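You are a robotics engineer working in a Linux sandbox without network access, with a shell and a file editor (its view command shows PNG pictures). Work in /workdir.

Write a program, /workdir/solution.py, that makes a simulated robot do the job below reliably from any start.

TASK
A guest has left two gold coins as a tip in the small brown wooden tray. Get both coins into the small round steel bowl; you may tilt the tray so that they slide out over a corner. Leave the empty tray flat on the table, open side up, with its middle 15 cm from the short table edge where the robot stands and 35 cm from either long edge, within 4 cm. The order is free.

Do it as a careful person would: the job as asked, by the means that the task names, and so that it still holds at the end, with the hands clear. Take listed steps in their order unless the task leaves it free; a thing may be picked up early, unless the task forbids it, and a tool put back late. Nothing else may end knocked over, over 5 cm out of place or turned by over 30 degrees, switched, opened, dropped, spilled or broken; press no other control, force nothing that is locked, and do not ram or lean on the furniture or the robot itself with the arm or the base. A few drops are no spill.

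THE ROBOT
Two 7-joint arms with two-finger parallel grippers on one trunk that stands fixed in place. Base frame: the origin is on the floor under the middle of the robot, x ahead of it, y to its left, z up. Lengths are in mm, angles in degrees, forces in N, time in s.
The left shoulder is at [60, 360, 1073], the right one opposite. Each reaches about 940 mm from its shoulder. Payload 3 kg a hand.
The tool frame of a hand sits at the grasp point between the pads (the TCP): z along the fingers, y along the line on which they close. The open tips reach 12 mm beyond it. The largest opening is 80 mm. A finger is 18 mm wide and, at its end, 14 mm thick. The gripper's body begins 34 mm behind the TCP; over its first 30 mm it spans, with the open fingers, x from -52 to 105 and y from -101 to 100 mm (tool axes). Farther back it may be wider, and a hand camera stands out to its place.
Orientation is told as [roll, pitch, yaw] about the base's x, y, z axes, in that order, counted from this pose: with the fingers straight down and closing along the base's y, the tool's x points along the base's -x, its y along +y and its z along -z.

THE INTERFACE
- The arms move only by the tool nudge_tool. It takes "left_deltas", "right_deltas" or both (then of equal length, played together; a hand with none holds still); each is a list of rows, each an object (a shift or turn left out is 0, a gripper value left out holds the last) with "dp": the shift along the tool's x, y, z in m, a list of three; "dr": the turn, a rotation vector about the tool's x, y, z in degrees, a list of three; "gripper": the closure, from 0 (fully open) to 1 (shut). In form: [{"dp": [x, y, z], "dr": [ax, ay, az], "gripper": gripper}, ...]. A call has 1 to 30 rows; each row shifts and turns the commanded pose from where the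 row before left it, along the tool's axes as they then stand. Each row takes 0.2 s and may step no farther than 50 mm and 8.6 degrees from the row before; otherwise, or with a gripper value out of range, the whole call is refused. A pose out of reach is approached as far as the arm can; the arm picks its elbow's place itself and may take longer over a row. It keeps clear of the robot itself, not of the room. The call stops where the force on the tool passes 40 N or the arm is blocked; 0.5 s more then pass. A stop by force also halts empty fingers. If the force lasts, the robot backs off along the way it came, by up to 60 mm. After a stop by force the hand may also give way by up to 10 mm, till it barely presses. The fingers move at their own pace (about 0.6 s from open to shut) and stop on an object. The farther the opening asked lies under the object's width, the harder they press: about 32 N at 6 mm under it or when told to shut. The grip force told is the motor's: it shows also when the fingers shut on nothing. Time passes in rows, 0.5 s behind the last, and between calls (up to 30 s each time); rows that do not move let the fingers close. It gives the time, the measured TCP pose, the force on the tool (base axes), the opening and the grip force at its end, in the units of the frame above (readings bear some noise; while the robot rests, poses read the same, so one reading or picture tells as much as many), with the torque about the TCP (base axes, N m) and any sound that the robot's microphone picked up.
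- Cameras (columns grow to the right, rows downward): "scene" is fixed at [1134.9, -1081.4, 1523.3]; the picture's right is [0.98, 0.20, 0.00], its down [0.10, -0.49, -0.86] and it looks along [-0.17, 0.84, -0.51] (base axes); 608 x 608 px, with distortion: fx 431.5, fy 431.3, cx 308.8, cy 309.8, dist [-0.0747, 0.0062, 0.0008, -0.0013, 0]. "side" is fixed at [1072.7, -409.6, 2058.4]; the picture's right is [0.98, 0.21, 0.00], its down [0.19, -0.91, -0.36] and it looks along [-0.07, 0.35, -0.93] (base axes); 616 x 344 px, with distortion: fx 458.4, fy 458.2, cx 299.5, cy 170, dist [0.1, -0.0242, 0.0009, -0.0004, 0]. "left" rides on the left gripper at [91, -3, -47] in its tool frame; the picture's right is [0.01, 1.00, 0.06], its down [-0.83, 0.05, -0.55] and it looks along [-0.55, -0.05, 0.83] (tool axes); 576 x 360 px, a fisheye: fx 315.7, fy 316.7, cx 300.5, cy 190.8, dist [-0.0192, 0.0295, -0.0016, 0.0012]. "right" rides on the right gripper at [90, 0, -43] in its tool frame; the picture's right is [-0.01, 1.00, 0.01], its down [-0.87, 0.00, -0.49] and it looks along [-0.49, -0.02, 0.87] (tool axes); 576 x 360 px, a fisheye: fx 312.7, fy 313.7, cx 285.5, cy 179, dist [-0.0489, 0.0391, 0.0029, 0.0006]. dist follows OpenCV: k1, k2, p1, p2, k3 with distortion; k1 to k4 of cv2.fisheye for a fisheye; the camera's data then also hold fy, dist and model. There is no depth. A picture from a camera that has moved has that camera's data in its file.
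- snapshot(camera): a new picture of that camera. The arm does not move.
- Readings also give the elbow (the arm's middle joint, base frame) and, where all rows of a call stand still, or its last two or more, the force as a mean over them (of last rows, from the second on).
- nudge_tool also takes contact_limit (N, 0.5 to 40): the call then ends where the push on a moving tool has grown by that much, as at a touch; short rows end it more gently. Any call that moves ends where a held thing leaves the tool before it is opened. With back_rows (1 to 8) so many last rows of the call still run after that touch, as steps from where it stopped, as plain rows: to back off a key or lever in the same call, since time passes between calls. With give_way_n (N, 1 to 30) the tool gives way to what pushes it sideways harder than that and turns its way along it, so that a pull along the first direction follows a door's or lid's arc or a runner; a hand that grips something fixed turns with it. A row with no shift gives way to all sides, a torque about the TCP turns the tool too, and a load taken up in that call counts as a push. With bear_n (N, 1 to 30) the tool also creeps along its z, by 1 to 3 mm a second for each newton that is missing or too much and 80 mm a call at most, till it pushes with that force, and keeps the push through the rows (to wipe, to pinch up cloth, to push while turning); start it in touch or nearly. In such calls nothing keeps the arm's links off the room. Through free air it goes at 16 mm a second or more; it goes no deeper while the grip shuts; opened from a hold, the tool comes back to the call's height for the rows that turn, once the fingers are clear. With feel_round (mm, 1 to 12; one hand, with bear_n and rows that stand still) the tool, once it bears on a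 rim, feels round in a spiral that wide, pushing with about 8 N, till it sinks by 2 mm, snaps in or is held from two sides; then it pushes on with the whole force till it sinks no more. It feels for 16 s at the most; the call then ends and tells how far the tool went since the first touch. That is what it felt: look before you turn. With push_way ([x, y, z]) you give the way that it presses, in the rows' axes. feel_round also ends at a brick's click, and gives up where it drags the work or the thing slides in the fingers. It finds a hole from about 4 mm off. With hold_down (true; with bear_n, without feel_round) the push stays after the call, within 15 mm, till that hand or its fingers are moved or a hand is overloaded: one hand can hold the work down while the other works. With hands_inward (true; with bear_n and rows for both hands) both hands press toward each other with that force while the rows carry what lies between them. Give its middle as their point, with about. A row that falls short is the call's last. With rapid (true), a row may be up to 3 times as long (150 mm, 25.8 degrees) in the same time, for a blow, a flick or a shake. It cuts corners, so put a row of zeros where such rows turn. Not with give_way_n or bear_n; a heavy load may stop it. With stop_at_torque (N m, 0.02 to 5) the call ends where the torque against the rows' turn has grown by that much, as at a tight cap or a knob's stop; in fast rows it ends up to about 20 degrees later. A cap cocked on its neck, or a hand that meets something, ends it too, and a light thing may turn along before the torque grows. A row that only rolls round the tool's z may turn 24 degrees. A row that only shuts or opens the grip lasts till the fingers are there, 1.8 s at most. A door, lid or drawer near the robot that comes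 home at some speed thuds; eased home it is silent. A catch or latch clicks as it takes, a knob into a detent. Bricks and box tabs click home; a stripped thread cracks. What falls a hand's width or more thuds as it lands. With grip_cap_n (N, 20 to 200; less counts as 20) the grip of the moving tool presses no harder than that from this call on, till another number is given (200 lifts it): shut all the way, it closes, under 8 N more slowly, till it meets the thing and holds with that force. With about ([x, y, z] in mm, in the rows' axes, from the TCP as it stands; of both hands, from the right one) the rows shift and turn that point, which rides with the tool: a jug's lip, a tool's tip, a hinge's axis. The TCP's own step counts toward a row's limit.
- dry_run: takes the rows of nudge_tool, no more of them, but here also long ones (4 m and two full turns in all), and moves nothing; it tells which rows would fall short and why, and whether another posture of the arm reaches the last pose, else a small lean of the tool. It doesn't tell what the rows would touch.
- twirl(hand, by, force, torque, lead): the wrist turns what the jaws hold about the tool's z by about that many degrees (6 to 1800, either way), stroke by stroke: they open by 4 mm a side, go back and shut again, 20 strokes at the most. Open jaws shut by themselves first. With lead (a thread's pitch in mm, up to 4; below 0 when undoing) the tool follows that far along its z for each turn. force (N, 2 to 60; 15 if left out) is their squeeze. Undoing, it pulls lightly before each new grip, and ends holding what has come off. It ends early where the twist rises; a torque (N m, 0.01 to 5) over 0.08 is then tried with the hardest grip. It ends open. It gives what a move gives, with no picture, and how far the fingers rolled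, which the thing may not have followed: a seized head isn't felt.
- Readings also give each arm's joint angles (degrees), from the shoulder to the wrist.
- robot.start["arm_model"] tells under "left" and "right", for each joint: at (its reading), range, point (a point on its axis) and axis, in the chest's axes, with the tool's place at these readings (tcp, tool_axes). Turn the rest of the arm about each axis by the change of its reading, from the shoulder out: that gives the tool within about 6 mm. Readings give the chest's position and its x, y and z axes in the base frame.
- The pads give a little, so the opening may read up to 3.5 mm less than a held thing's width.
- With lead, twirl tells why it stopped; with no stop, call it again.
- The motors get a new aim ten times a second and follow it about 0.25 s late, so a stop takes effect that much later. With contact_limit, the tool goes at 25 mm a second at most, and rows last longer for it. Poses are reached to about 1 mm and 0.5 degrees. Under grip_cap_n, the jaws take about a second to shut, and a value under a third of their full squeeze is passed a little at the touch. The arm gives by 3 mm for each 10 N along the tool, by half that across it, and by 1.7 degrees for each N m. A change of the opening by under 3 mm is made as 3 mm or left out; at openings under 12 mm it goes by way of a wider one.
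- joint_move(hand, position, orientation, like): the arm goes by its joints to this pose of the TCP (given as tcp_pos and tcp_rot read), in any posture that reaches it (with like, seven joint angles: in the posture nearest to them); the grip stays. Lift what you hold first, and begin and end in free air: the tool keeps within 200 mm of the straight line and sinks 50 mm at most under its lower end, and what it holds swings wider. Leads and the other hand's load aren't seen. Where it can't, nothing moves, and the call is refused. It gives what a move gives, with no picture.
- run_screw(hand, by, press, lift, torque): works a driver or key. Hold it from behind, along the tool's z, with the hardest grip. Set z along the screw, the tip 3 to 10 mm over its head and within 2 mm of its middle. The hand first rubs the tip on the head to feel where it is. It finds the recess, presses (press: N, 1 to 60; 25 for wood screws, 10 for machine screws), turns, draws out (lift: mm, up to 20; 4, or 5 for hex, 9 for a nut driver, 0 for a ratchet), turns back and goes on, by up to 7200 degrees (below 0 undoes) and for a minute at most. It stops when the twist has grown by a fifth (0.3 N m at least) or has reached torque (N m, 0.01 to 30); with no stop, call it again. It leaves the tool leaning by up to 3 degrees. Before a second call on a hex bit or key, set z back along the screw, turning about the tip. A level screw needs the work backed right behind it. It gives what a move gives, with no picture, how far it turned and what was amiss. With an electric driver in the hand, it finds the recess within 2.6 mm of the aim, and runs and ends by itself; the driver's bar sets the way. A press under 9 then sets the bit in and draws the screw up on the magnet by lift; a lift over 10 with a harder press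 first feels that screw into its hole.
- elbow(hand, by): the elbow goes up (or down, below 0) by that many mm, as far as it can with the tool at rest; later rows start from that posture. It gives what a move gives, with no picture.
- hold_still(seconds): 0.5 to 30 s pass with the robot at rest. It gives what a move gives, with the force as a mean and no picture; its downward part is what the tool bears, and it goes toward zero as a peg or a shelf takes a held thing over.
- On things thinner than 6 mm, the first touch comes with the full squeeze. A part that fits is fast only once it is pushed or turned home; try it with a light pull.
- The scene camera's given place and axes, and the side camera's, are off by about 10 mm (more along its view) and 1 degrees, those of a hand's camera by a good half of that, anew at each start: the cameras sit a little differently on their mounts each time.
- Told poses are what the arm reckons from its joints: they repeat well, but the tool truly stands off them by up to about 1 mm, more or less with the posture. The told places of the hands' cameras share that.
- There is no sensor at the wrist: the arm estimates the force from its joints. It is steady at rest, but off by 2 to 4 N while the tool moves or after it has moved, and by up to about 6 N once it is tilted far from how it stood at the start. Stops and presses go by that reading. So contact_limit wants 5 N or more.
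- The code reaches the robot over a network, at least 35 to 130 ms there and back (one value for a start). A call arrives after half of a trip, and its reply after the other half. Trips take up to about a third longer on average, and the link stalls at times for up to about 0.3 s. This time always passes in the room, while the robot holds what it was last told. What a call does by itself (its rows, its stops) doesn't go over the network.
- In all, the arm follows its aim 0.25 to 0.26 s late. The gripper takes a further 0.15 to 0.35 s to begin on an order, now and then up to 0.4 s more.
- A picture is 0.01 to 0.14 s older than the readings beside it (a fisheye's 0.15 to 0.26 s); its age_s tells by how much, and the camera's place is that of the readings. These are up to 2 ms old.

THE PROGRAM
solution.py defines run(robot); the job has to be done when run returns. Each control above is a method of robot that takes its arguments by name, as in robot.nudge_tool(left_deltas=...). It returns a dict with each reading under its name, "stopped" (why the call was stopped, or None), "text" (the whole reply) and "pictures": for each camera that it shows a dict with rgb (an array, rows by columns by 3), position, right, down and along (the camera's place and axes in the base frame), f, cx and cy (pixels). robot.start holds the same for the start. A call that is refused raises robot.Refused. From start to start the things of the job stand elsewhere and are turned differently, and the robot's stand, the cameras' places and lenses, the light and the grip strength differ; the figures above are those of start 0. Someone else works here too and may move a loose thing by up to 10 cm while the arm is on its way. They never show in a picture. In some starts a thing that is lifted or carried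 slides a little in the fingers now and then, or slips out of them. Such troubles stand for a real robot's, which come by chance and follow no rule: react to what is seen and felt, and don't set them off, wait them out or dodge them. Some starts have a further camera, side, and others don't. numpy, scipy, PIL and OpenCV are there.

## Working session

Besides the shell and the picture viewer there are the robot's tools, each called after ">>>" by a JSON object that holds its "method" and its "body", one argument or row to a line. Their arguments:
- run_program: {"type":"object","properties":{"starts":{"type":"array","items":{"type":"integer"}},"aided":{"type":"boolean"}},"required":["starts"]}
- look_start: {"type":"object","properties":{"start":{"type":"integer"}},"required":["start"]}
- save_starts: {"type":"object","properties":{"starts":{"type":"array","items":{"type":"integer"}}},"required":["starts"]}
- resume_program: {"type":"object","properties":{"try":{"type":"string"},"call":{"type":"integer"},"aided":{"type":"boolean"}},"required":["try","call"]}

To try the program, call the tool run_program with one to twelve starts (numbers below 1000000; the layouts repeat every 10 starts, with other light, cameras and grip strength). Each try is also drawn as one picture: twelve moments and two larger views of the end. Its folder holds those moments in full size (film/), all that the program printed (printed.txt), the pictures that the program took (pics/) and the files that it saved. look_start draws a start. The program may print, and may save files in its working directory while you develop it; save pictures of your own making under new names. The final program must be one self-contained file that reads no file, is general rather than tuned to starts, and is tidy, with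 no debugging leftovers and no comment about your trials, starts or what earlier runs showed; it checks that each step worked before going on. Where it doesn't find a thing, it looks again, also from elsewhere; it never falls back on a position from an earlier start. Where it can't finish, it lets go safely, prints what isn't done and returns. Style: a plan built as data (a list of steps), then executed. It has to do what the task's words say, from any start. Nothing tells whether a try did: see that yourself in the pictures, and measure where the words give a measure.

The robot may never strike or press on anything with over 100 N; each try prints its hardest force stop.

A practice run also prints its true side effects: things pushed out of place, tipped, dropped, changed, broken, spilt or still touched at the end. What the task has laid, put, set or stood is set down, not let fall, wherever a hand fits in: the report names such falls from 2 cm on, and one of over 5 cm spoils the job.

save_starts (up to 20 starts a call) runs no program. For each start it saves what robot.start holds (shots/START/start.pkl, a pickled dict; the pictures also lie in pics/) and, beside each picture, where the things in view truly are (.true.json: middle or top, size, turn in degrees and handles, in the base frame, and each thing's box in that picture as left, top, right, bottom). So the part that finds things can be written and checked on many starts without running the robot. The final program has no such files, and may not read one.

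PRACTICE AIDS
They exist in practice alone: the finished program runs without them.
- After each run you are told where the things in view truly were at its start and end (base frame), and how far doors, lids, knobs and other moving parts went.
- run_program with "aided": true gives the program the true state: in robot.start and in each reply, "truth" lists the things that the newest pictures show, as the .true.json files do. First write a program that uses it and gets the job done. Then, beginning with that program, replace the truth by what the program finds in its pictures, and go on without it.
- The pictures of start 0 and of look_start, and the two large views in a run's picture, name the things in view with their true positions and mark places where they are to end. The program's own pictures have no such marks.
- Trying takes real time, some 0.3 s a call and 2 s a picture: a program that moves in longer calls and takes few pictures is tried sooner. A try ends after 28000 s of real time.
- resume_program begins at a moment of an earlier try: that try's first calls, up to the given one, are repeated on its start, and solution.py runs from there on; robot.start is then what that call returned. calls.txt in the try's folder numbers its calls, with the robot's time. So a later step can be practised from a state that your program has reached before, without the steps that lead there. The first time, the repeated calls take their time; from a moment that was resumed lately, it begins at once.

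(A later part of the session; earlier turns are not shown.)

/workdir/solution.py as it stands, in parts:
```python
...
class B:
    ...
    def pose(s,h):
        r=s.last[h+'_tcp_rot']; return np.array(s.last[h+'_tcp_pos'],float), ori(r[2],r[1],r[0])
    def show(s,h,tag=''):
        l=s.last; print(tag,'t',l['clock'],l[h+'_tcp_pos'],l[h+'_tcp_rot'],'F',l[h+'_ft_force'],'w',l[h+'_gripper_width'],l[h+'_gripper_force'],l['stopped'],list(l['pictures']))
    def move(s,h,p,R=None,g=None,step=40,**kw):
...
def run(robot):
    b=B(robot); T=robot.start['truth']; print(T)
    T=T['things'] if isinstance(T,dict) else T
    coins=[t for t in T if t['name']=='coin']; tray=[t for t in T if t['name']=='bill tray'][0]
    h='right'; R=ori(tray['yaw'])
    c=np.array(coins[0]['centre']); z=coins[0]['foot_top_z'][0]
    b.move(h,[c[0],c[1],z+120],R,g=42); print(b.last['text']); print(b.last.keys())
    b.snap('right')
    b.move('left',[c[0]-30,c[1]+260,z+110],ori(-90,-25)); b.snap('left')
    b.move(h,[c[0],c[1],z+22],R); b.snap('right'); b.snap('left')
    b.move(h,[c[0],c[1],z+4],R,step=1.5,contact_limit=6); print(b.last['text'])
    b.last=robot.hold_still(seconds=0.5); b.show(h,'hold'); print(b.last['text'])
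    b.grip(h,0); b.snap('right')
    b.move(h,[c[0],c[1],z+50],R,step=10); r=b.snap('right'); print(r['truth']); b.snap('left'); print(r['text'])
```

```bash
cd /workdir; cat > dev/aided1.py <<'E'
import numpy as np, pickle
from scipy.spatial.transform import Rotation as Rot
R0=np.diag([-1.,1,-1])
def ori(yaw=0,pitch=0,roll=0): return Rot.from_euler('xyz',[roll,pitch,yaw],degrees=True).as_matrix()@R0
SH={'left':np.array([60,360,1073.]),'right':np.array([60,-360,1073.])}
def stretch(h,p,R):
    z=R[:,2]; q=np.array(p)-207*z; d=SH[h]-q; u=d-z*(d@z); u/=np.linalg.norm(u)
    return np.linalg.norm(d-88*u)
class B:
    def __init__(s,robot): s.r=robot; s.last=robot.start; s.log=[]; s.th={}; s.note(robot.start)
    def note(s,r):
        d={}
        for t in r['truth']: d.setdefault(t['name'],[]).append(t)
        for k,v in d.items():
            if k in s.th and 'centre' in v[0] and len(v)==len(s.th[k]):
                for a,b in zip(v,s.th[k]):
                    if np.linalg.norm(np.subtract(a['centre'],b['centre']))>2.5 or abs(a['tilt']-b['tilt'])>2: print('      >',k,b['centre'],a['centre'],a['yaw'],a['tilt'])
            s.th[k]=v
    def pose(s,h):
        r=s.last[h+'_tcp_rot']; return np.array(s.last[h+'_tcp_pos'],float), ori(r[2],r[1],r[0])
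    def show(s,h,tag=''):
        l=s.last; print(tag,h[0],l['clock'],l[h+'_tcp_pos'],l[h+'_tcp_rot'],'F',l[h+'_ft_force'],'w',l[h+'_gripper_width'],(l['stopped'] or '')[:120],[x for x in l['text'].split('\n') if 'sound' in x or 'heard' in x]); s.note(l)
    def rows(s,h,p,R,g,step,n=None):
        p0,Ra=s.pose(h); R=Ra if R is None else R; p=np.array(p,float)
        rv=Rot.from_matrix(Ra.T@R).as_rotvec()
        n=n or int(max(1,np.ceil(np.linalg.norm(p-p0)/step),np.ceil(np.degrees(np.linalg.norm(rv))/8)))
        rows=[]
        for i in range(n):
            Ri=Ra@Rot.from_rotvec(rv*i/n).as_matrix()
            row={'dp':(Ri.T@(p-p0)/n/1000).tolist(),'dr':np.degrees(rv/n).tolist()}
            if g is not None: row['gripper']=1-g/80
            rows.append(row)
        return rows
    def move(s,h,p,R=None,g=None,step=40,**kw):
        rows=s.rows(h,p,R,g,step)+[{},{}]
        for i in range(0,len(rows),30):
            s.last=s.r.nudge_tool(**{h+'_deltas':rows[i:i+30]},**kw)
            if s.last['stopped']: break
        s.show(h,'move')
    def both(s,L,Rr):
        n=max(len(s.rows('left',*L,None,40)),len(s.rows('right',*Rr,None,40)))
        s.last=s.r.nudge_tool(left_deltas=s.rows('left',*L,None,40,n)+[{},{}],right_deltas=s.rows('right',*Rr,None,40,n)+[{},{}]); s.show('left','both'); s.show('right','both')
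    def grip(s,h,w,**kw):
        s.last=s.r.nudge_tool(**{h+'_deltas':[{'gripper':1-w/80}]},**kw); s.show(h,'grip')
    def snap(s,c,tag):
        r=s.r.snapshot(camera=c); s.note(r)
        s.log.append(dict(cam=c,tag=tag,pic=r['pictures'][c],truth=dict(s.th),pose={h:s.pose(h) for h in SH},width={h:r[h+'_gripper_width'] for h in SH} if 'left_gripper_width' in r else None))
def run(robot):
    b=B(robot)
    for c,p in robot.start['pictures'].items(): b.log.append(dict(cam=c,tag='start',pic=p,truth=dict(b.th),pose={h:b.pose(h) for h in SH}))
    try: job(b)
    finally: pickle.dump(b.log,open('log.pkl','wb'))
def job(b):
    for x,y,z,yaw,pitch in [(560,170,1050,40,25),(560,280,1050,-50,10),(520,170,1000,-10,-12),(480,200,1120,0,15)]:
        b.both(([x,y,z],ori(yaw,pitch)),([x,-y,z],ori(-yaw,pitch))); b.snap('left','survey'); b.snap('right','survey')
    tb=b.th['first aisle table'][0]; z0=tb['top'][2]; a=np.radians(tb['yaw']); ex=np.array([np.cos(a),np.sin(a),0]); ey=np.array([-ex[1],ex[0],0]); Z=np.array([0,0,1.])
    goal=np.array(tb['top'])-450*ex
    def flat(t): return np.array([*t['centre'][:2],z0])
    b.move('left',[480,380,1080],ori(-40,0))
    h='right'
    for k in range(4):
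        tr=b.th['bill tray'][0]; c=flat(tr); R=ori(tr['yaw'])
        if np.linalg.norm(c-goal)<15: break
        b.move(h,c-30*ex+150*Z,R,g=30); b.snap(h,'tray_high')
        tr=b.th['bill tray'][0]; c=flat(tr); R=ori(tr['yaw']); off=-R[:,1]*(tr['size'][1]/2-2)
        b.move(h,c+off+60*Z,R); b.snap(h,'tray_hover')
        if np.linalg.norm(flat(b.th['bill tray'][0])-c)>4: continue
        b.move(h,c+off+20*Z,R,step=5,contact_limit=8); b.grip(h,0)
        if b.last[h+'_gripper_width']>0.8:
            b.move(h,c+off+32*Z,R,step=5); b.snap(h,'tray_held')
            mid=c+ex*((goal-c)@ex)
            for q in (mid,goal):
                if not b.last['stopped']: b.move(h,q+off+32*Z,R,step=20)
            b.snap(h,'tray_held')
            p=b.pose(h)[0]; b.move(h,[p[0],p[1],z0+16],R,step=2,contact_limit=7)
        b.grip(h,24)
        p=b.pose(h)[0]; b.move(h,[p[0],p[1],z0+150],R); b.snap(h,'tray_after')
    b.move(h,[480,-330,1080],ori(40,0),g=80)
    h='left'
    for k in range(6):
        bw=flat(b.th['small steel bowl'][0])
        cs=[t for t in b.th['coin'] if np.linalg.norm(flat(t)-bw)>35]
        if not cs: break
        co=cs[0]; c=flat(co); R=ori(b.th['bill tray'][0]['yaw']); zf=co['foot_top_z'][0]-z0
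        b.move(h,c+150*Z,R,g=42); b.snap(h,'coin_high')
        b.move(h,c+60*Z,R); b.snap(h,'coin_hover')
        if min(np.linalg.norm(flat(t)-c) for t in b.th['coin'])>3: continue
        b.move(h,c+(zf+18)*Z,R,step=5,contact_limit=8)
        b.move(h,c+(zf+5)*Z,R,step=1.2,contact_limit=7)
        b.move(h,b.pose(h)[0]-Z,R)
        b.grip(h,0)
        b.move(h,c+55*Z,R,step=10); b.snap(h,'coin_held')
        for j in range(3):
            if b.last[h+'_gripper_width']<15: break
            bw=flat(b.th['small steel bowl'][0])
            for tilt in range(0,26,2):
                R=ori(-10,-tilt)
                if stretch(h,bw+28*Z,R)<695: break
            print('tilt',tilt,stretch(h,bw+28*Z,R))
            b.move(h,bw+(55+tilt*0.2)*Z,R,step=20); b.snap(h,'bowl_hover'); b.snap('right','watch')
            if b.last[h+'_gripper_width']<15: break
            if np.linalg.norm(flat(b.th['small steel bowl'][0])-bw)>4: continue
            b.move(h,bw+26*Z,R,step=3,contact_limit=7); print(b.last[h+'_joint angles'])
            b.grip(h,b.last[h+'_gripper_width']+6); 
            b.move(h,bw+60*Z,R,step=10); b.snap(h,'bowl_after_low')
            break
        p=b.pose(h)[0]
        b.move(h,[p[0]-40,p[1],z0+140],ori(-10,0),g=60); b.snap(h,'bowl_after')
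    b.move('left',[480,200,1100],ori(0,10),g=80); b.snap('left','end'); b.snap('right','end')
E
cp dev/aided1.py solution.py
```

```text
(no output)
```

>>> {"method": "run_program", "body": {
  "starts": [1,9,6],
  "aided": true
}}

```text
start 1: the program ran to its end; ended at 89 s after 70 calls; force stops 0; side effects: none; picture: runs/003_start1/film.png
truly, at the start (base frame, mm): coin middle [686.0, -220.0, 753.0], turned -5.0 degrees; small steel bowl middle [770.0, 4.0, 767.0], turned 13.0 degrees; coin middle [734.0, -224.0, 753.0], turned -5.0 degrees; bill tray middle [710.0, -222.0, 759.0], turned -5.0 degrees; first aisle table top [1054.0, -59.0, 748.0], turned -5.0 degrees; nozzle cap middle [870.0, -27.0, 935.0], turned -11.0 degrees
truly, at the end (base frame, mm): coin middle [771.0, 4.0, 753.0], turned -10.0 degrees; small steel bowl middle [770.0, 4.0, 767.0], turned 13.0 degrees; coin middle [771.0, 3.0, 755.0], turned -10.0 degrees; bill tray middle [606.0, -19.0, 759.0], turned -5.0 degrees; first aisle table top [1054.0, -59.0, 748.0], turned -5.0 degrees
1, -9.8] F [-0.4, -0.5, 0.8] w 24.7  []
      > coin [582.0, -17.0, 791.0] [772.0, 4.0, 793.0] -10.0 6
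      > jar cap [935.0, -136.0, 822.0] [969.0, 28.0, 822.0] 79.0 0
      > jar cap [969.0, 28.0, 822.0] [935.0, -136.0, 822.0] 168.0 0
move l 57.1 [769.8, 3.9, 773.5] [-0.3, -6.1, -10.3] F [-0.9, -0.9, 0.0] w 24.7  []
      > coin [772.0, 4.0, 793.0] [772.0, 4.0, 762.0] -10.0 6
[23.8, 67.0, 5.3, 57.8, -8.2, 49.6, 20.2]
grip l 59.0 [770.1, 4.0, 773.8] [0.0, -5.9, -10.4] F [0.6, -0.3, 0.1] w 30.7  []
      > coin [772.0, 4.0, 762.0] [771.0, 4.0, 753.0] -10.0 0
move l 60.8 [770.4, 3.8, 808.2] [0.0, -5.9, -9.9] F [-0.4, 0.5, 0.1] w 30.7  []
move l 62.5 [730.2, 3.7, 887.3] [0.1, -0.3, -9.9] F [-0.9, -0.7, -0.2] w 59.8  []
move l 64.2 [630.2, -20.6, 898.6] [0.1, 0.3, -5.2] F [-1.0, 0.3, 0.0] w 41.8  []
      > jar cap [969.0, 28.0, 822.0] [935.0, -136.0, 822.0] 168.0 0
      > jar cap [935.0, -136.0, 822.0] [969.0, 28.0, 822.0] 79.0 0
move l 65.9 [630.0, -21.4, 807.8] [-0.1, 0.0, -4.9] F [-0.1, -1.9, -0.2] w 41.8  []
move l 68.7 [630.4, -21.3, 770.3] [-0.1, 0.0, -4.9] F [-0.8, -0.4, 0.7] w 41.8  []
move l 71.2 [630.4, -21.1, 764.5] [-0.1, 0.0, -4.9] F [-0.8, -0.1, 0.5] w 41.8 stopped in row 9 (left hand): the force on the tool changed by as much as was asked; the commanded pose now lies on the  []
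move l 72.4 [630.5, -21.2, 764.4] [0.0, 0.0, -4.8] F [-0.6, 0.1, 2.7] w 41.8  []
grip l 73.6 [630.6, -21.2, 764.5] [0.0, 0.0, -4.8] F [-0.1, 0.5, 3.0] w 24.5  []
move l 75.4 [629.8, -20.4, 801.8] [0.0, 0.0, -5.3] F [-1.7, 0.6, 1.0] w 24.4  []
      > coin [630.0, -21.0, 753.0] [630.0, -20.0, 791.0] -5.0 0
tilt 6 693.2232217570958
move l 78.1 [769.2, 3.8, 804.6] [0.3, -6.3, -9.9] F [0.0, -2.0, -0.2] w 24.5  []
      > coin [630.0, -20.0, 791.0] [770.0, 4.0, 793.0] -10.0 6
      > jar cap [935.0, -136.0, 822.0] [969.0, 28.0, 822.0] 79.0 0
      > jar cap [969.0, 28.0, 822.0] [935.0, -136.0, 822.0] 168.0 0
move l 81.5 [769.9, 3.2, 773.8] [0.0, -5.8, -10.3] F [-0.8, -0.9, 0.7] w 24.5  []
      > coin [770.0, 4.0, 793.0] [771.0, 3.0, 762.0] -10.0 6
[24.1, 67.3, 5.0, 57.0, -8.0, 50.4, 20.3]
grip l 82.7 [770.0, 3.2, 773.7] [0.0, -5.9, -10.2] F [-1.4, -1.0, 0.7] w 28.1  []
      > coin [771.0, 3.0, 762.0] [771.0, 3.0, 755.0] -10.0 0
move l 84.5 [770.8, 4.3, 807.6] [0.0, -5.9, -10.2] F [-0.4, -2.4, 0.0] w 31.1  []
move l 86.2 [730.8, 4.8, 887.8] [-0.1, 0.2, -9.7] F [-1.1, -0.6, 1.1] w 60.1  []
move l 89.3 [479.5, 199.9, 1099.8] [0.1, 9.7, -0.1] F [-0.4, -0.3, -0.1] w 80.0  []

start 9: the program ran to its end; ended at 95 s after 70 calls; force stops 0; side effects: none; picture: runs/003_start9/film.png
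truly, at the start (base frame, mm): coin middle [714.0, -122.0, 746.0], turned 0.0 degrees; small steel bowl middle [800.0, -12.0, 759.0], turned 108.0 degrees; coin middle [765.0, -122.0, 746.0], turned 0.0 degrees; bill tray middle [739.0, -122.0, 752.0], turned 0.0 degrees; first aisle table top [1069.0, 68.0, 741.0], turned 0.0 degrees; nozzle cap middle [907.0, 40.0, 928.0], turned -28.0 degrees; jar cap middle [942.0, 153.0, 814.0], turned 50.0 degrees; ketchup bottle middle [907.0, 40.0, 821.0], turned -28.0 degrees; chilli flakes jar middle [942.0, 153.0, 772.0], turned 50.0 degrees
truly, at the end (base frame, mm): coin middle [806.0, -13.0, 746.0], turned 9.0 degrees; small steel bowl middle [797.0, -12.0, 759.0], turned 104.0 degrees; coin middle [801.0, -12.0, 748.0], turned -10.0 degrees; bill tray middle [621.0, 67.0, 752.0], turned 2.0 degrees; first aisle table top [1069.0, 68.0, 741.0], turned 0.0 degrees
 [0.1, 1.3, -0.9] w 25.6  []
      > coin [593.0, 69.0, 783.0] [806.0, -14.0, 792.0] 13.0 22
      > jar cap [942.0, 153.0, 814.0] [984.0, 63.0, 814.0] 176.0 0
      > jar cap [984.0, 63.0, 814.0] [942.0, 153.0, 814.0] 50.0 0
move l 60.2 [799.5, -12.4, 766.7] [0.0, -20.2, -10.1] F [0.2, 2.2, -0.2] w 25.6  []
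      > coin [806.0, -14.0, 792.0] [806.0, -14.0, 757.0] 13.0 22
[25.8, 69.4, 2.2, 58.9, -14.1, 33.0, 26.7]
grip l 61.8 [800.7, -12.3, 768.3] [-0.2, -19.9, -10.0] F [1.4, 1.7, 1.4] w 31.2  []
      > coin [806.0, -14.0, 757.0] [807.0, -14.0, 746.0] 11.0 0
move l 63.6 [799.2, -12.4, 799.0] [-0.1, -19.9, -10.1] F [0.8, 0.8, -1.3] w 31.6  []
move l 65.5 [758.6, -12.2, 881.0] [0.2, -0.4, -10.1] F [0.1, 0.1, -0.2] w 59.6  []
move l 67.5 [645.2, 66.3, 891.6] [0.1, 0.2, 1.4] F [0.7, 0.4, -1.1] w 41.6  []
      > jar cap [984.0, 63.0, 814.0] [942.0, 153.0, 814.0] 50.0 0
      > jar cap [942.0, 153.0, 814.0] [984.0, 63.0, 814.0] 176.0 0
move l 69.3 [646.9, 67.2, 800.9] [0.1, 0.2, 0.8] F [1.2, 1.1, -1.6] w 41.6  []
move l 72.1 [645.9, 67.1, 763.5] [-0.1, -0.1, 1.1] F [1.2, 0.8, -0.5] w 41.6  []
move l 74.8 [646.5, 66.3, 757.5] [-0.1, -0.1, 1.1] F [0.6, 1.1, 0.2] w 41.6 stopped in row 10 (left hand): the force on the tool changed by as much as was asked; the commanded pose now lies on the []
move l 76.0 [646.5, 66.9, 757.2] [0.0, -0.1, 1.1] F [0.2, 0.9, 2.8] w 41.6  []
grip l 77.8 [646.0, 66.9, 757.1] [0.0, 0.0, 1.2] F [0.3, 1.0, 2.7] w 26.0  []
move l 79.7 [645.6, 67.0, 795.1] [0.1, 0.1, 0.7] F [-0.8, 0.9, -1.0] w 26.0  []
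      > coin [645.0, 67.0, 746.0] [645.0, 67.0, 784.0] 0.0 0
tilt 18 694.9983851639967
move l 82.7 [799.3, -11.9, 800.3] [0.1, -18.2, -10.2] F [0.7, 1.9, -0.1] w 26.0  []
      > coin [645.0, 67.0, 784.0] [802.0, -13.0, 789.0] -10.0 18
      > jar cap [942.0, 153.0, 814.0] [984.0, 63.0, 814.0] 176.0 0
      > jar cap [984.0, 63.0, 814.0] [942.0, 153.0, 814.0] 50.0 0
move l 86.5 [798.8, -12.2, 766.5] [0.0, -17.7, -9.7] F [1.0, 1.6, -0.5] w 26.0  []
      > coin [802.0, -13.0, 789.0] [802.0, -13.0, 756.0] -10.0 18
[25.9, 70.5, 2.4, 55.8, -12.1, 37.3, 25.3]
grip l 87.8 [798.8, -12.1, 767.2] [-0.1, -17.6, -9.6] F [0.9, 2.1, 0.0] w 31.6  []
      > coin [802.0, -13.0, 756.0] [801.0, -13.0, 748.0] -10.0 0
move l 89.6 [798.4, -12.0, 800.2] [0.1, -18.1, -10.2] F [0.5, 0.7, -2.0] w 32.0  []
move l 91.5 [758.0, -11.9, 881.2] [0.0, 0.0, -10.0] F [0.7, 1.4, -1.1] w 60.0  []
move l 94.9 [479.3, 200.6, 1098.5] [-0.3, 9.7, 0.0] F [0.3, 0.6, -1.1] w 80.0  []

start 6: the program ran to its end; ended at 92 s after 70 calls; force stops 0; side effects: none; picture: runs/003_start6/film.png
truly, at the start (base frame, mm): coin middle [640.0, -208.0, 747.0], turned -4.0 degrees; small steel bowl middle [787.0, 60.0, 760.0], turned -103.0 degrees; coin middle [693.0, -211.0, 747.0], turned -4.0 degrees; bill tray middle [666.0, -210.0, 754.0], turned -4.0 degrees; first aisle table top [1008.0, -43.0, 742.0], turned -4.0 degrees; nozzle cap middle [830.0, -49.0, 929.0], turned 7.0 degrees; ketchup bottle middle [830.0, -49.0, 822.0], turned 7.0 degrees
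truly, at the end (base frame, mm): coin middle [791.0, 61.0, 747.0], turned 6.0 degrees; small steel bowl middle [787.0, 61.0, 760.0], turned -103.0 degrees; coin middle [788.0, 63.0, 749.0], turned 5.0 degrees; bill tray middle [558.0, -20.0, 754.0], turned -3.0 degrees; first aisle table top [1008.0, -43.0, 742.0], turned -4.0 degrees
.0, 0.0, -4.3] F [0.4, -0.4, 1.7] w 24.4  []
      > bill tray [558.0, -12.0, 754.0] [558.0, -15.0, 754.0] -3.0 0
move l 51.8 [531.4, -8.9, 795.5] [0.0, 0.0, -3.8] F [-0.2, 0.6, -1.7] w 24.4  []
      > coin [531.0, -9.0, 747.0] [531.0, -9.0, 784.0] -3.0 0
tilt 4 692.2048092457101
move l 55.8 [787.1, 60.0, 798.3] [-0.3, -4.4, -10.1] F [-0.8, -0.1, -2.7] w 24.4  []
      > coin [531.0, -9.0, 784.0] [791.0, 59.0, 787.0] 6.0 4
move l 59.3 [787.1, 60.0, 768.9] [0.4, -3.8, -10.1] F [0.3, -0.7, -1.0] w 24.4  []
      > coin [791.0, 59.0, 787.0] [791.0, 59.0, 758.0] 6.0 4
[18.9, 67.2, 6.3, 57.7, -8.8, 51.9, 16.4]
grip l 60.5 [787.1, 60.0, 768.9] [0.4, -3.8, -10.1] F [0.4, -0.6, -1.0] w 30.4  []
      > coin [791.0, 59.0, 758.0] [791.0, 59.0, 747.0] 6.0 0
move l 62.4 [786.9, 60.0, 802.0] [-0.1, -4.0, -10.1] F [-0.1, -0.2, -2.5] w 30.4  []
move l 64.2 [747.3, 59.9, 881.9] [0.0, 0.3, -10.0] F [2.5, 0.3, -1.4] w 60.4  []
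move l 66.3 [585.4, -15.7, 891.7] [-0.2, -0.2, -2.5] F [0.4, 0.0, -0.8] w 42.4  []
move l 68.0 [584.9, -14.7, 802.1] [-0.1, 0.0, -3.1] F [0.1, -0.1, -1.8] w 42.4  []
move l 70.8 [584.8, -14.5, 763.3] [-0.1, 0.0, -3.1] F [0.5, 0.0, -0.4] w 42.4  []
move l 72.8 [584.9, -14.9, 758.9] [0.4, 0.1, -3.1] F [-0.4, 1.4, 0.0] w 42.4 stopped in row 7 (left hand): the force on the tool changed by as much as was asked; the commanded pose now lies on the  []
move l 74.0 [585.0, -15.1, 758.7] [0.0, 0.0, -3.1] F [-0.5, -0.7, 2.1] w 42.4  []
grip l 75.2 [585.1, -14.6, 758.7] [0.0, 0.0, -3.1] F [-0.3, -0.6, 2.6] w 25.1  []
      > bill tray [558.0, -15.0, 754.0] [558.0, -20.0, 754.0] -3.0 0
move l 77.1 [584.8, -14.8, 796.0] [0.0, 0.0, -3.1] F [-0.9, 0.0, 0.1] w 25.1  []
      > coin [585.0, -15.0, 747.0] [584.0, -15.0, 785.0] -3.0 0
tilt 4 692.2048092457101
move l 80.4 [786.5, 60.5, 797.6] [-0.3, -3.9, -9.6] F [0.4, -1.0, -0.9] w 24.4  []
      > coin [584.0, -15.0, 785.0] [787.0, 60.0, 786.0] 6.0 4
move l 83.8 [787.7, 60.7, 768.0] [0.3, -4.1, -10.1] F [-0.5, -1.2, 0.0] w 24.4  []
      > coin [787.0, 60.0, 786.0] [788.0, 60.0, 757.0] 5.0 4
[18.9, 67.1, 6.2, 58.0, -8.7, 51.4, 16.2]
grip l 85.0 [787.8, 60.7, 768.1] [0.3, -4.1, -10.1] F [-0.5, -1.0, -0.2] w 28.6  []
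      > coin [788.0, 60.0, 757.0] [788.0, 63.0, 749.0] 5.0 0
move l 86.8 [786.8, 59.3, 802.1] [-0.1, -4.3, -10.1] F [-0.1, 0.6, -1.1] w 28.6  []
move l 88.7 [747.5, 59.8, 882.2] [-0.1, 0.3, -10.1] F [2.8, 0.2, -0.6] w 59.5  []
move l 91.8 [479.6, 199.4, 1099.9] [0.0, 9.7, 0.0] F [0.4, -0.5, -0.2] w 79.6  []
```

```bash
cd /workdir; grep -v "jar cap" runs/003_start9/printed.txt | sed -n 9,42p | cut -c1-150; sed -i 's/^R0=np.diag/import builtins\n_f=open("trace.txt","w")\ndef print(*a): builtins.print(*a,file=_f,flush=True)\nR0=np.diag/; s/if k in s.th and .centre. in v\[0\]/if k not in ("jar cap","spoon") and k in s.th and "centre" in v[0]/' dev/aided1.py; cp dev/aided1.py solution.py
```

```text
move l 13.2 [479.4, 380.4, 1080.5] [-0.1, 0.4, -39.9] F [-0.3, 2.0, -0.2] w 80.0  []
move r 16.1 [708.5, -121.8, 890.7] [0.0, 0.0, -0.3] F [0.6, -1.3, 0.2] w 30.4  []
move r 17.9 [739.0, -165.6, 800.9] [0.2, 0.1, 0.1] F [-0.7, -1.1, -0.2] w 30.4  []
move r 20.7 [739.3, -165.9, 760.8] [0.2, 0.1, 0.1] F [0.7, -2.3, 0.8] w 30.4  []
grip r 21.9 [739.3, -165.8, 760.9] [0.2, 0.1, 0.1] F [0.8, -2.1, 0.9] w 3.6  []
move r 23.6 [739.4, -166.7, 772.9] [-0.4, 0.0, 0.1] F [0.3, -2.0, 0.3] w 3.6  []
      > coin [714.0, -121.0, 746.0] [713.0, -122.0, 758.0] 0.0 1
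      > coin [765.0, -121.0, 746.0] [765.0, -122.0, 758.0] 0.0 1
      > bill tray [739.0, -121.0, 752.0] [739.0, -122.0, 764.0] 0.0 1
move r 26.2 [618.2, -166.0, 772.4] [0.0, 0.0, 0.0] F [0.5, -2.0, -0.8] w 3.6  []
      > coin [713.0, -122.0, 757.0] [593.0, -122.0, 757.0] 0.0 0
      > coin [765.0, -122.0, 758.0] [644.0, -122.0, 757.0] 0.0 0
      > bill tray [739.0, -122.0, 764.0] [618.0, -121.0, 763.0] 0.0 0
move r 29.2 [619.5, 24.4, 774.6] [0.5, -0.3, 0.0] F [0.5, -1.9, -0.4] w 3.2  []
      > coin [593.0, -122.0, 757.0] [594.0, 69.0, 755.0] 0.0 0
      > coin [644.0, -122.0, 757.0] [645.0, 69.0, 756.0] 0.0 0
      > bill tray [618.0, -121.0, 763.0] [619.0, 69.0, 762.0] 0.0 0
move r 31.6 [620.1, 24.5, 765.1] [0.1, -0.1, 0.0] F [0.3, -2.3, 0.7] w 3.2 stopped in row 8 (right hand): the force on the tool changed by as much as 
      > coin [594.0, 69.0, 755.0] [594.0, 69.0, 746.0] 0.0 0
      > coin [645.0, 69.0, 756.0] [645.0, 69.0, 746.0] 0.0 0
      > bill tray [619.0, 69.0, 762.0] [620.0, 69.0, 752.0] 0.0 0
grip r 32.8 [620.1, 24.5, 765.1] [0.1, 0.0, 0.0] F [0.4, -2.2, 0.6] w 24.4  []
move r 34.7 [620.0, 25.1, 891.5] [-0.3, 0.1, -0.1] F [0.5, -1.7, 0.1] w 24.4  []
move r 38.1 [480.0, -330.6, 1079.3] [-0.1, -0.2, 40.2] F [1.1, -0.9, 0.8] w 80.0  []
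move l 41.1 [594.1, 68.3, 890.7] [0.3, 0.2, 0.1] F [0.6, 1.5, -1.3] w 42.0  []
move l 42.9 [593.6, 69.2, 801.2] [-0.3, 0.0, 0.0] F [1.5, 1.8, -1.2] w 42.0  []
move l 45.9 [594.0, 69.1, 762.6] [0.3, -0.4, 0.0] F [-0.6, 2.3, -0.6] w 42.0  []
move l 48.5 [594.6, 69.3, 757.4] [0.0, 0.0, 0.0] F [-0.7, 2.5, 0.3] w 42.0 stopped in row 9 (left hand): the force on the tool changed by as much as w
move l 49.7 [594.6, 69.2, 757.3] [0.0, 0.0, 0.0] F [-1.0, 2.7, 2.7] w 42.0  []
grip l 51.0 [594.4, 69.0, 757.3] [0.0, 0.0, 0.0] F [-0.6, 2.3, 3.0] w 25.2  []
      > bill tray [620.0, 69.0, 752.0] [621.0, 66.0, 752.0] 1.0 0
move l 52.9 [593.6, 69.3, 794.7] [-0.1, 0.4, 0.0] F [-0.5, 2.1, -1.2] w 25.2  []
      > coin [594.0, 69.0, 746.0] [593.0, 69.0, 783.0] 0.0 0
tilt 20 691.3540140779397
```

>>> {"method": "run_program", "body": {
  "starts": [0,2,3,4,5,7,8,11,19,13],
  "aided": true
}}

```text
start 0: the program ran to its end; ended at 88 s after 70 calls; force stops 0; side effects: none; picture: runs/004_start0/film.png
truly, at the start (base frame, mm): coin middle [698.0, -236.0, 754.0], turned -5.0 degrees; small steel bowl middle [666.0, 103.0, 767.0], turned 5.0 degrees; coin middle [751.0, -241.0, 754.0], turned -5.0 degrees; bill tray middle [725.0, -238.0, 760.0], turned -5.0 degrees; first aisle table top [1069.0, -75.0, 749.0], turned -5.0 degrees; nozzle cap middle [867.0, -107.0, 936.0], turned 32.0 degrees
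truly, at the end (base frame, mm): coin middle [666.0, 102.0, 754.0], turned -10.0 degrees; small steel bowl middle [666.0, 102.0, 767.0], turned 5.0 degrees; coin middle [665.0, 101.0, 755.0], turned -10.0 degrees; bill tray middle [620.0, -43.0, 760.0], turned -5.0 degrees; first aisle table top [1069.0, -75.0, 749.0], turned -5.0 degrees

start 2: the program ran to its end; ended at 76 s after 63 calls; force stops 0; side effects: katori was pushed out of place; picture: runs/004_start2/film.png
truly, at the start (base frame, mm): coin middle [718.0, -101.0, 747.0], turned 4.0 degrees; small steel bowl middle [793.0, 219.0, 760.0], turned -64.0 degrees; coin middle [769.0, -98.0, 747.0], turned 4.0 degrees; bill tray middle [743.0, -100.0, 753.0], turned 4.0 degrees; first aisle table top [1061.0, 111.0, 741.0], turned 4.0 degrees; nozzle cap middle [866.0, 45.0, 928.0], turned -14.0 degrees
truly, at the end (base frame, mm): coin middle [637.0, 82.0, 753.0], turned -3.0 degrees; small steel bowl middle [637.0, 82.0, 766.0], turned -49.0 degrees; coin middle [638.0, 82.0, 746.0], turned 4.0 degrees; bill tray middle [613.0, 79.0, 753.0], turned 4.0 degrees; first aisle table top [1061.0, 111.0, 741.0], turned 4.0 degrees

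start 3: the program ran to its end; ended at 88 s after 70 calls; force stops 0; side effects: none; picture: runs/004_start3/film.png
truly, at the start (base frame, mm): coin middle [671.0, -124.0, 756.0], turned -2.0 degrees; small steel bowl middle [774.0, 136.0, 769.0], turned 163.0 degrees; coin middle [725.0, -126.0, 756.0], turned -2.0 degrees; bill tray middle [698.0, -125.0, 762.0], turned -2.0 degrees; first aisle table top [1034.0, 54.0, 751.0], turned -2.0 degrees; nozzle cap middle [850.0, 24.0, 938.0], turned -63.0 degrees; ketchup bottle middle [850.0, 24.0, 831.0], turned -63.0 degrees; jar cap middle [946.0, 151.0, 824.0], turned 46.0 degrees; chilli flakes jar middle [946.0, 151.0, 782.0], turned 46.0 degrees; jar cap middle [943.0, 0.0, 824.0], turned -147.0 degrees
truly, at the end (base frame, mm): coin middle [773.0, 134.0, 756.0], turned 4.0 degrees; small steel bowl middle [773.0, 134.0, 769.0], turned 164.0 degrees; coin middle [772.0, 133.0, 758.0], turned -10.0 degrees; bill tray middle [585.0, 70.0, 762.0], turned -2.0 degrees; first aisle table top [1034.0, 54.0, 751.0], turned -2.0 degrees; nozzle cap middle [850.0, 24.0, 938.0], turned -63.0 degrees

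start 4: the program ran to its end; ended at 107 s after 85 calls; force stops 0; side effects: none; picture: runs/004_start4/film.png
truly, at the start (base frame, mm): coin middle [684.0, -218.0, 743.0], turned -5.0 degrees; small steel bowl middle [775.0, 75.0, 757.0], turned 67.0 degrees; coin middle [731.0, -223.0, 743.0], turned -5.0 degrees; bill tray middle [708.0, -221.0, 749.0], turned -5.0 degrees; first aisle table top [1053.0, -61.0, 738.0], turned -5.0 degrees; nozzle cap middle [884.0, 5.0, 925.0], turned -54.0 degrees; ketchup bottle middle [884.0, 5.0, 818.0], turned -54.0 degrees; jar cap middle [957.0, -12.0, 812.0], turned 68.0 degrees; jar cap middle [892.0, -126.0, 812.0], turned 176.0 degrees
truly, at the end (base frame, mm): coin middle [776.0, 76.0, 744.0], turned -18.0 degrees; small steel bowl middle [775.0, 75.0, 757.0], turned 66.0 degrees; coin middle [774.0, 75.0, 746.0], turned -13.0 degrees; bill tray middle [604.0, -21.0, 749.0], turned -5.0 degrees; first aisle table top [1053.0, -61.0, 738.0], turned -5.0 degrees

start 5: the program ran to its end; ended at 89 s after 70 calls; force stops 0; side effects: none; picture: runs/004_start5/film.png
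truly, at the start (base frame, mm): coin middle [676.0, -76.0, 755.0], turned 5.0 degrees; small steel bowl middle [719.0, 72.0, 769.0], turned -12.0 degrees; coin middle [725.0, -72.0, 755.0], turned 5.0 degrees; bill tray middle [701.0, -74.0, 761.0], turned 5.0 degrees; nozzle cap middle [813.0, 174.0, 937.0], turned 10.0 degrees; ketchup bottle middle [813.0, 174.0, 830.0], turned 10.0 degrees; jar cap middle [896.0, 34.0, 824.0], turned 154.0 degrees; jar cap middle [895.0, 196.0, 824.0], turned 89.0 degrees; oregano jar middle [896.0, 34.0, 781.0], turned 154.0 degrees; chilli flakes jar middle [895.0, 196.0, 781.0], turned 89.0 degrees
truly, at the end (base frame, mm): coin middle [719.0, 72.0, 755.0], turned -11.0 degrees; small steel bowl middle [719.0, 72.0, 769.0], turned -12.0 degrees; coin middle [720.0, 73.0, 757.0], turned -11.0 degrees; bill tray middle [564.0, 102.0, 761.0], turned 5.0 degrees; nozzle cap middle [813.0, 174.0, 937.0], turned 10.0 degrees; ketchup bottle middle [813.0, 174.0, 830.0], turned 10.0 degrees

start 7: the program ran to its end; ended at 102 s after 85 calls; force stops 0; side effects: none; picture: runs/004_start7/film.png
truly, at the start (base frame, mm): coin middle [723.0, -105.0, 751.0], turned 2.0 degrees; small steel bowl middle [662.0, 209.0, 765.0], turned -20.0 degrees; coin middle [772.0, -103.0, 751.0], turned 2.0 degrees; bill tray middle [747.0, -104.0, 757.0], turned 2.0 degrees; first aisle table top [1070.0, 99.0, 746.0], turned 2.0 degrees; nozzle cap middle [860.0, 135.0, 933.0], turned -31.0 degrees; ketchup bottle middle [860.0, 135.0, 826.0], turned -31.0 degrees; jar cap middle [971.0, 182.0, 820.0], turned 95.0 degrees
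truly, at the end (base frame, mm): coin middle [661.0, 209.0, 751.0], turned -9.0 degrees; small steel bowl middle [662.0, 209.0, 765.0], turned -19.0 degrees; coin middle [661.0, 209.0, 753.0], turned -10.0 degrees; bill tray middle [621.0, 79.0, 757.0], turned 2.0 degrees; first aisle table top [1070.0, 99.0, 746.0], turned 2.0 degrees; nozzle cap middle [860.0, 135.0, 933.0], turned -31.0 degrees

start 8: the program ran to its end; ended at 85 s after 70 calls; force stops 0; side effects: none; picture: runs/004_start8/film.png
truly, at the start (base frame, mm): coin middle [695.0, -124.0, 756.0], turned 1.0 degrees; small steel bowl middle [771.0, 88.0, 769.0], turned 125.0 degrees; coin middle [749.0, -123.0, 756.0], turned 1.0 degrees; bill tray middle [722.0, -123.0, 762.0], turned 1.0 degrees; first aisle table top [1049.0, 71.0, 750.0], turned 1.0 degrees; nozzle cap middle [886.0, 22.0, 937.0], turned -13.0 degrees; ketchup bottle middle [886.0, 22.0, 830.0], turned -13.0 degrees
truly, at the end (base frame, mm): coin middle [771.0, 88.0, 755.0], turned -10.0 degrees; small steel bowl middle [771.0, 86.0, 769.0], turned 126.0 degrees; coin middle [771.0, 86.0, 757.0], turned -10.0 degrees; bill tray middle [600.0, 60.0, 762.0], turned 1.0 degrees; first aisle table top [1049.0, 71.0, 750.0], turned 1.0 degrees

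start 11: the program ran to its end; ended at 88 s after 70 calls; force stops 0; side effects: none; picture: runs/004_start11/film.png
truly, at the start (base frame, mm): coin middle [686.0, -220.0, 753.0], turned -5.0 degrees; small steel bowl middle [770.0, 4.0, 767.0], turned 13.0 degrees; coin middle [734.0, -224.0, 753.0], turned -5.0 degrees; bill tray middle [710.0, -222.0, 759.0], turned -5.0 degrees; first aisle table top [1054.0, -59.0, 748.0], turned -5.0 degrees; nozzle cap middle [870.0, -27.0, 935.0], turned -11.0 degrees; ketchup bottle middle [870.0, -27.0, 828.0], turned -11.0 degrees; jar cap middle [969.0, 28.0, 822.0], turned 79.0 degrees
truly, at the end (base frame, mm): coin middle [772.0, 4.0, 753.0], turned -10.0 degrees; small steel bowl middle [770.0, 4.0, 767.0], turned 13.0 degrees; coin middle [772.0, 4.0, 755.0], turned -10.0 degrees; bill tray middle [605.0, -18.0, 759.0], turned -6.0 degrees; first aisle table top [1054.0, -59.0, 748.0], turned -5.0 degrees

start 19: the program ran to its end; ended at 89 s after 70 calls; force stops 0; side effects: none; picture: runs/004_start19/film.png
truly, at the start (base frame, mm): coin middle [714.0, -122.0, 746.0], turned 0.0 degrees; small steel bowl middle [800.0, -12.0, 759.0], turned 108.0 degrees; coin middle [765.0, -122.0, 746.0], turned 0.0 degrees; bill tray middle [739.0, -122.0, 752.0], turned 0.0 degrees; first aisle table top [1069.0, 68.0, 741.0], turned 0.0 degrees; nozzle cap middle [907.0, 40.0, 928.0], turned -28.0 degrees; ketchup bottle middle [907.0, 40.0, 821.0], turned -28.0 degrees; jar cap middle [942.0, 153.0, 814.0], turned 50.0 degrees; chilli flakes jar middle [942.0, 153.0, 772.0], turned 50.0 degrees; jar cap middle [984.0, 63.0, 814.0], turned 176.0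 degrees
truly, at the end (base frame, mm): coin middle [803.0, -12.0, 746.0], turned -11.0 degrees; small steel bowl middle [799.0, -12.0, 759.0], turned 106.0 degrees; coin middle [804.0, -13.0, 748.0], turned -11.0 degrees; bill tray middle [619.0, 67.0, 752.0], turned 0.0 degrees; first aisle table top [1069.0, 68.0, 741.0], turned 0.0 degrees

start 13: the program ran to its end; ended at 90 s after 70 calls; force stops 0; side effects: none; picture: runs/004_start13/film.png
truly, at the start (base frame, mm): coin middle [671.0, -124.0, 756.0], turned -2.0 degrees; small steel bowl middle [774.0, 136.0, 769.0], turned 163.0 degrees; coin middle [725.0, -126.0, 756.0], turned -2.0 degrees; bill tray middle [698.0, -125.0, 762.0], turned -2.0 degrees; first aisle table top [1034.0, 54.0, 751.0], turned -2.0 degrees; nozzle cap middle [850.0, 24.0, 938.0], turned -63.0 degrees; ketchup bottle middle [850.0, 24.0, 831.0], turned -63.0 degrees; jar cap middle [946.0, 151.0, 824.0], turned 46.0 degrees
truly, at the end (base frame, mm): coin middle [783.0, 137.0, 756.0], turned -27.0 degrees; small steel bowl middle [777.0, 137.0, 769.0], turned 165.0 degrees; coin middle [777.0, 141.0, 758.0], turned -10.0 degrees; bill tray middle [585.0, 82.0, 762.0], turned -2.0 degrees; first aisle table top [1034.0, 54.0, 751.0], turned -2.0 degrees; nozzle cap middle [850.0, 24.0, 938.0], turned -63.0 degrees
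```

```bash
cd /workdir/runs; echo S2; sed -n '/^move l 3[5-9]/,$p' 004_start2/trace.txt | cut -c1-135 | head -34; echo S4;  sed -n '9,$p' 004_start4/trace.txt | grep -E "stopped|>|grip|ended|left" | cut -c1-200 | head -32; echo S7;  sed -n '9,$p' 004_start7/trace.txt | grep -E "stopped|>|grip" | sed -n '14,34p'| cut -c1-200
```

```text
S2
move l 38.0 [588.1, 78.2, 890.9] [0.0, 0.2, 4.0] F [-0.3, 0.0, -0.5] w 42.0  []
move l 39.6 [588.5, 78.0, 801.1] [0.2, -0.2, 4.0] F [-2.7, 0.3, -0.6] w 42.0  []
move l 42.2 [588.0, 78.1, 762.4] [0.2, -0.2, 4.0] F [-0.3, -0.6, -1.0] w 42.0  []
move l 44.4 [587.8, 77.4, 758.2] [-0.2, 0.0, 4.0] F [0.2, 0.9, 0.3] w 42.0 stopped in row 8 (left hand): the force on the tool changed 
move l 45.5 [587.5, 77.8, 757.9] [-0.2, 0.0, 4.0] F [0.7, -0.5, 2.5] w 41.8  []
grip l 47.2 [587.6, 78.1, 757.8] [0.0, 0.0, 4.0] F [-0.1, 0.3, 2.6] w 26.1  []
move l 48.9 [587.7, 77.6, 795.4] [0.0, 0.0, 4.0] F [1.9, -0.2, -0.4] w 26.1  []
      > coin [588.0, 79.0, 746.0] [588.0, 78.0, 784.0] 4.0 0
tilt 0 665.5447957868204
move l 52.5 [792.6, 220.1, 795.2] [0.0, 0.0, -9.8] F [-0.1, 0.8, -1.4] w 26.1  []
      > coin [588.0, 78.0, 784.0] [791.0, 220.0, 783.0] -17.0 0
move l 55.5 [793.9, 218.7, 766.8] [0.0, 0.0, -10.3] F [-0.6, -1.2, -0.6] w 26.1  []
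      > coin [791.0, 220.0, 783.0] [792.0, 219.0, 755.0] -17.0 0
[5.2, 60.1, 8.1, 70.9, -9.1, 49.7, 4.9]
grip l 56.7 [794.0, 218.7, 766.9] [0.0, 0.0, -10.3] F [-0.7, -1.4, -0.2] w 31.6  []
      > coin [792.0, 219.0, 755.0] [792.0, 219.0, 746.0] -17.0 0
move l 58.5 [792.7, 218.7, 801.1] [0.0, 0.0, -9.8] F [0.7, 1.9, -1.7] w 31.6  []
      > coin [792.0, 219.0, 746.0] [791.0, 219.0, 781.0] -17.0 0
      > small steel bowl [793.0, 219.0, 760.0] [792.0, 219.0, 794.0] -63.0 0
move l 60.0 [752.7, 218.3, 880.8] [0.0, 0.0, -9.9] F [1.3, 1.7, 0.1] w 33.3  []
      > coin [791.0, 219.0, 781.0] [751.0, 219.0, 861.0] -17.0 0
      > small steel bowl [792.0, 219.0, 794.0] [752.0, 219.0, 874.0] -63.0 0
move l 62.0 [637.9, 83.1, 891.0] [-0.3, 0.0, 3.9] F [-2.1, -1.5, 0.2] w 33.3  []
      > coin [751.0, 219.0, 861.0] [637.0, 83.0, 871.0] -3.0 0
      > small steel bowl [752.0, 219.0, 874.0] [637.0, 83.0, 884.0] -49.0 0
move l 63.6 [637.6, 82.2, 801.1] [0.2, 0.0, 3.9] F [0.7, 1.4, -0.5] w 33.3  []
      > coin [637.0, 83.0, 871.0] [636.0, 82.0, 781.0] -3.0 0
      > small steel bowl [637.0, 83.0, 884.0] [637.0, 82.0, 794.0] -49.0 0
move l 65.9 [638.1, 81.1, 772.6] [0.2, 0.0, 3.9] F [-0.3, -0.3, 0.1] w 33.6 stopped in row 8 (left hand): the force on the tool changed
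      > coin [636.0, 82.0, 781.0] [637.0, 81.0, 752.0] -3.0 0
      > small steel bowl [637.0, 82.0, 794.0] [638.0, 81.0, 766.0] -49.0 0
move l 67.3 [638.2, 81.9, 772.6] [0.2, 0.1, 3.9] F [0.9, 0.5, 0.2] w 33.6 stopped in row 5 (left hand): the force on the tool changed b
move l 68.5 [638.3, 81.8, 772.5] [0.1, 0.0, 3.9] F [0.5, 0.3, 1.7] w 33.6  []
grip l 70.0 [637.9, 82.1, 771.4] [0.0, -0.1, 3.9] F [1.2, -0.3, -0.3] w 0.0  []
S4
grip r 21.3 [705.3, -261.3, 757.7] [0.1, 0.1, -4.9] F [0.0, 1.4, 1.2] w 3.4  []
      > coin [684.0, -218.0, 743.0] [682.0, -219.0, 755.0] -5.0 0
      > coin [731.0, -222.0, 743.0] [730.0, -223.0, 755.0] -5.0 0
      > bill tray [708.0, -219.0, 749.0] [706.0, -220.0, 761.0] -5.0 0
      > coin [682.0, -219.0, 755.0] [582.0, -210.0, 744.0] -7.0 0
      > coin [730.0, -223.0, 755.0] [632.0, -214.0, 743.0] -7.0 0
      > bill tray [706.0, -220.0, 761.0] [606.0, -212.0, 749.0] -5.0 0
      > coin [582.0, -210.0, 744.0] [599.0, -20.0, 743.0] -7.0 0
      > coin [632.0, -214.0, 743.0] [649.0, -24.0, 743.0] -7.0 0
      > bill tray [606.0, -212.0, 749.0] [623.0, -22.0, 749.0] -5.0 0
move r 29.6 [601.3, -61.0, 769.7] [-0.1, 0.0, -5.1] F [0.7, 2.1, 0.8] w 2.8 stopped in row 4 (right hand): the force on the tool changed by as much as was asked; the commanded pose now lies on the []
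grip r 30.8 [600.9, -62.1, 769.7] [-0.1, 0.0, -5.1] F [0.6, 2.3, -0.1] w 23.8  []
grip r 39.8 [618.6, -62.5, 757.5] [-0.1, 0.0, -5.0] F [-1.3, 1.6, 1.0] w 3.4  []
      > coin [598.0, -20.0, 743.0] [598.0, -20.0, 756.0] -7.0 0
      > coin [648.0, -24.0, 743.0] [648.0, -24.0, 756.0] -7.0 0
      > bill tray [622.0, -21.0, 749.0] [622.0, -21.0, 762.0] -5.0 0
      > coin [598.0, -20.0, 756.0] [580.0, -19.0, 756.0] -7.0 0
      > coin [648.0, -24.0, 756.0] [631.0, -23.0, 756.0] -7.0 0
      > bill tray [622.0, -21.0, 762.0] [605.0, -20.0, 762.0] -5.0 0
move r 46.6 [600.8, -62.1, 757.7] [0.1, 0.0, -5.1] F [-0.5, 0.8, -0.1] w 3.4 stopped in row 9 (right hand): the force on the tool changed by as much as was asked; the commanded pose now lies on the []
      > coin [580.0, -20.0, 756.0] [580.0, -20.0, 743.0] -7.0 0
      > coin [630.0, -24.0, 756.0] [631.0, -24.0, 743.0] -7.0 0
      > bill tray [604.0, -21.0, 762.0] [604.0, -21.0, 749.0] -5.0 0
grip r 47.8 [600.8, -62.1, 757.7] [0.1, 0.0, -5.1] F [-0.5, 0.9, -0.4] w 24.4  []
move l 62.7 [580.0, -20.5, 754.9] [-0.2, 0.2, -5.0] F [1.3, -0.4, 1.6] w 42.0 stopped in row 9 (left hand): the force on the tool changed by as much as was asked; the commanded pose now lies on the  [
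grip l 65.1 [580.1, -20.8, 754.8] [0.0, 0.0, -5.0] F [0.7, -0.6, 3.3] w 26.9  []
      > coin [580.0, -21.0, 743.0] [580.0, -19.0, 781.0] -7.0 0
      > coin [580.0, -19.0, 781.0] [775.0, 75.0, 781.0] -18.0 1
      > coin [775.0, 75.0, 781.0] [776.0, 75.0, 752.0] -18.0 0
grip l 74.7 [775.2, 74.9, 763.6] [0.3, -0.2, -9.9] F [1.1, -0.3, 2.0] w 32.5  []
      > coin [776.0, 75.0, 752.0] [776.0, 75.0, 744.0] -18.0 0
move l 87.4 [631.5, -24.3, 754.9] [0.0, -0.1, -4.9] F [1.8, -1.3, 2.2] w 41.4 stopped in row 10 (left hand): the force on the tool changed by as much as was asked; the commanded pose now lies on the [
S7
      > coin [627.0, 85.0, 751.0] [628.0, 85.0, 763.0] 1.0 1
      > coin [677.0, 86.0, 751.0] [678.0, 85.0, 763.0] 1.0 1
      > bill tray [648.0, 85.0, 757.0] [649.0, 85.0, 769.0] 2.0 1
      > coin [628.0, 85.0, 763.0] [599.0, 84.0, 763.0] 1.0 0
      > coin [678.0, 85.0, 763.0] [649.0, 84.0, 763.0] 1.0 0
      > bill tray [649.0, 85.0, 769.0] [621.0, 84.0, 769.0] 2.0 0
move r 45.0 [621.7, 40.8, 766.0] [0.2, -0.1, 2.1] F [-0.5, 1.0, 1.4] w 3.6 stopped in row 9 (right hand): the force on the tool changed by as much as was asked; the commanded pose now lies on the []
      > coin [599.0, 84.0, 763.0] [599.0, 83.0, 751.0] 1.0 0
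      > coin [649.0, 84.0, 763.0] [649.0, 84.0, 751.0] 1.0 0
      > bill tray [621.0, 84.0, 769.0] [621.0, 83.0, 757.0] 2.0 0
grip r 46.0 [621.7, 40.8, 766.0] [0.2, -0.1, 2.1] F [-0.6, 1.0, 1.3] w 23.7  []
move l 60.8 [600.0, 82.7, 762.4] [0.1, 0.1, 2.0] F [0.1, 0.6, 1.3] w 42.0 stopped in row 10 (left hand): the force on the tool changed by as much as was asked; the commanded pose now lies on the []
grip l 63.1 [599.3, 83.1, 762.5] [0.0, 0.0, 1.9] F [0.2, 0.4, 3.8] w 24.9  []
      > coin [649.0, 84.0, 751.0] [649.0, 81.0, 751.0] 2.0 0
      > bill tray [621.0, 83.0, 757.0] [621.0, 80.0, 757.0] 2.0 0
      > coin [598.0, 83.0, 751.0] [598.0, 83.0, 789.0] 2.0 0
      > coin [598.0, 83.0, 789.0] [660.0, 210.0, 789.0] -9.0 0
      > coin [660.0, 210.0, 789.0] [662.0, 209.0, 761.0] -9.0 0
grip l 72.3 [662.4, 209.1, 772.7] [-0.1, 0.0, -9.8] F [0.8, -0.5, 1.2] w 30.9  []
      > coin [662.0, 209.0, 761.0] [662.0, 209.0, 751.0] -9.0 0
move l 84.1 [649.5, 80.8, 762.4] [0.0, -0.1, 2.3] F [-0.4, -0.5, 2.0] w 42.0 stopped in row 8 (left hand): the force on the tool changed by as much as was asked; the commanded pose now lies on the  []
```

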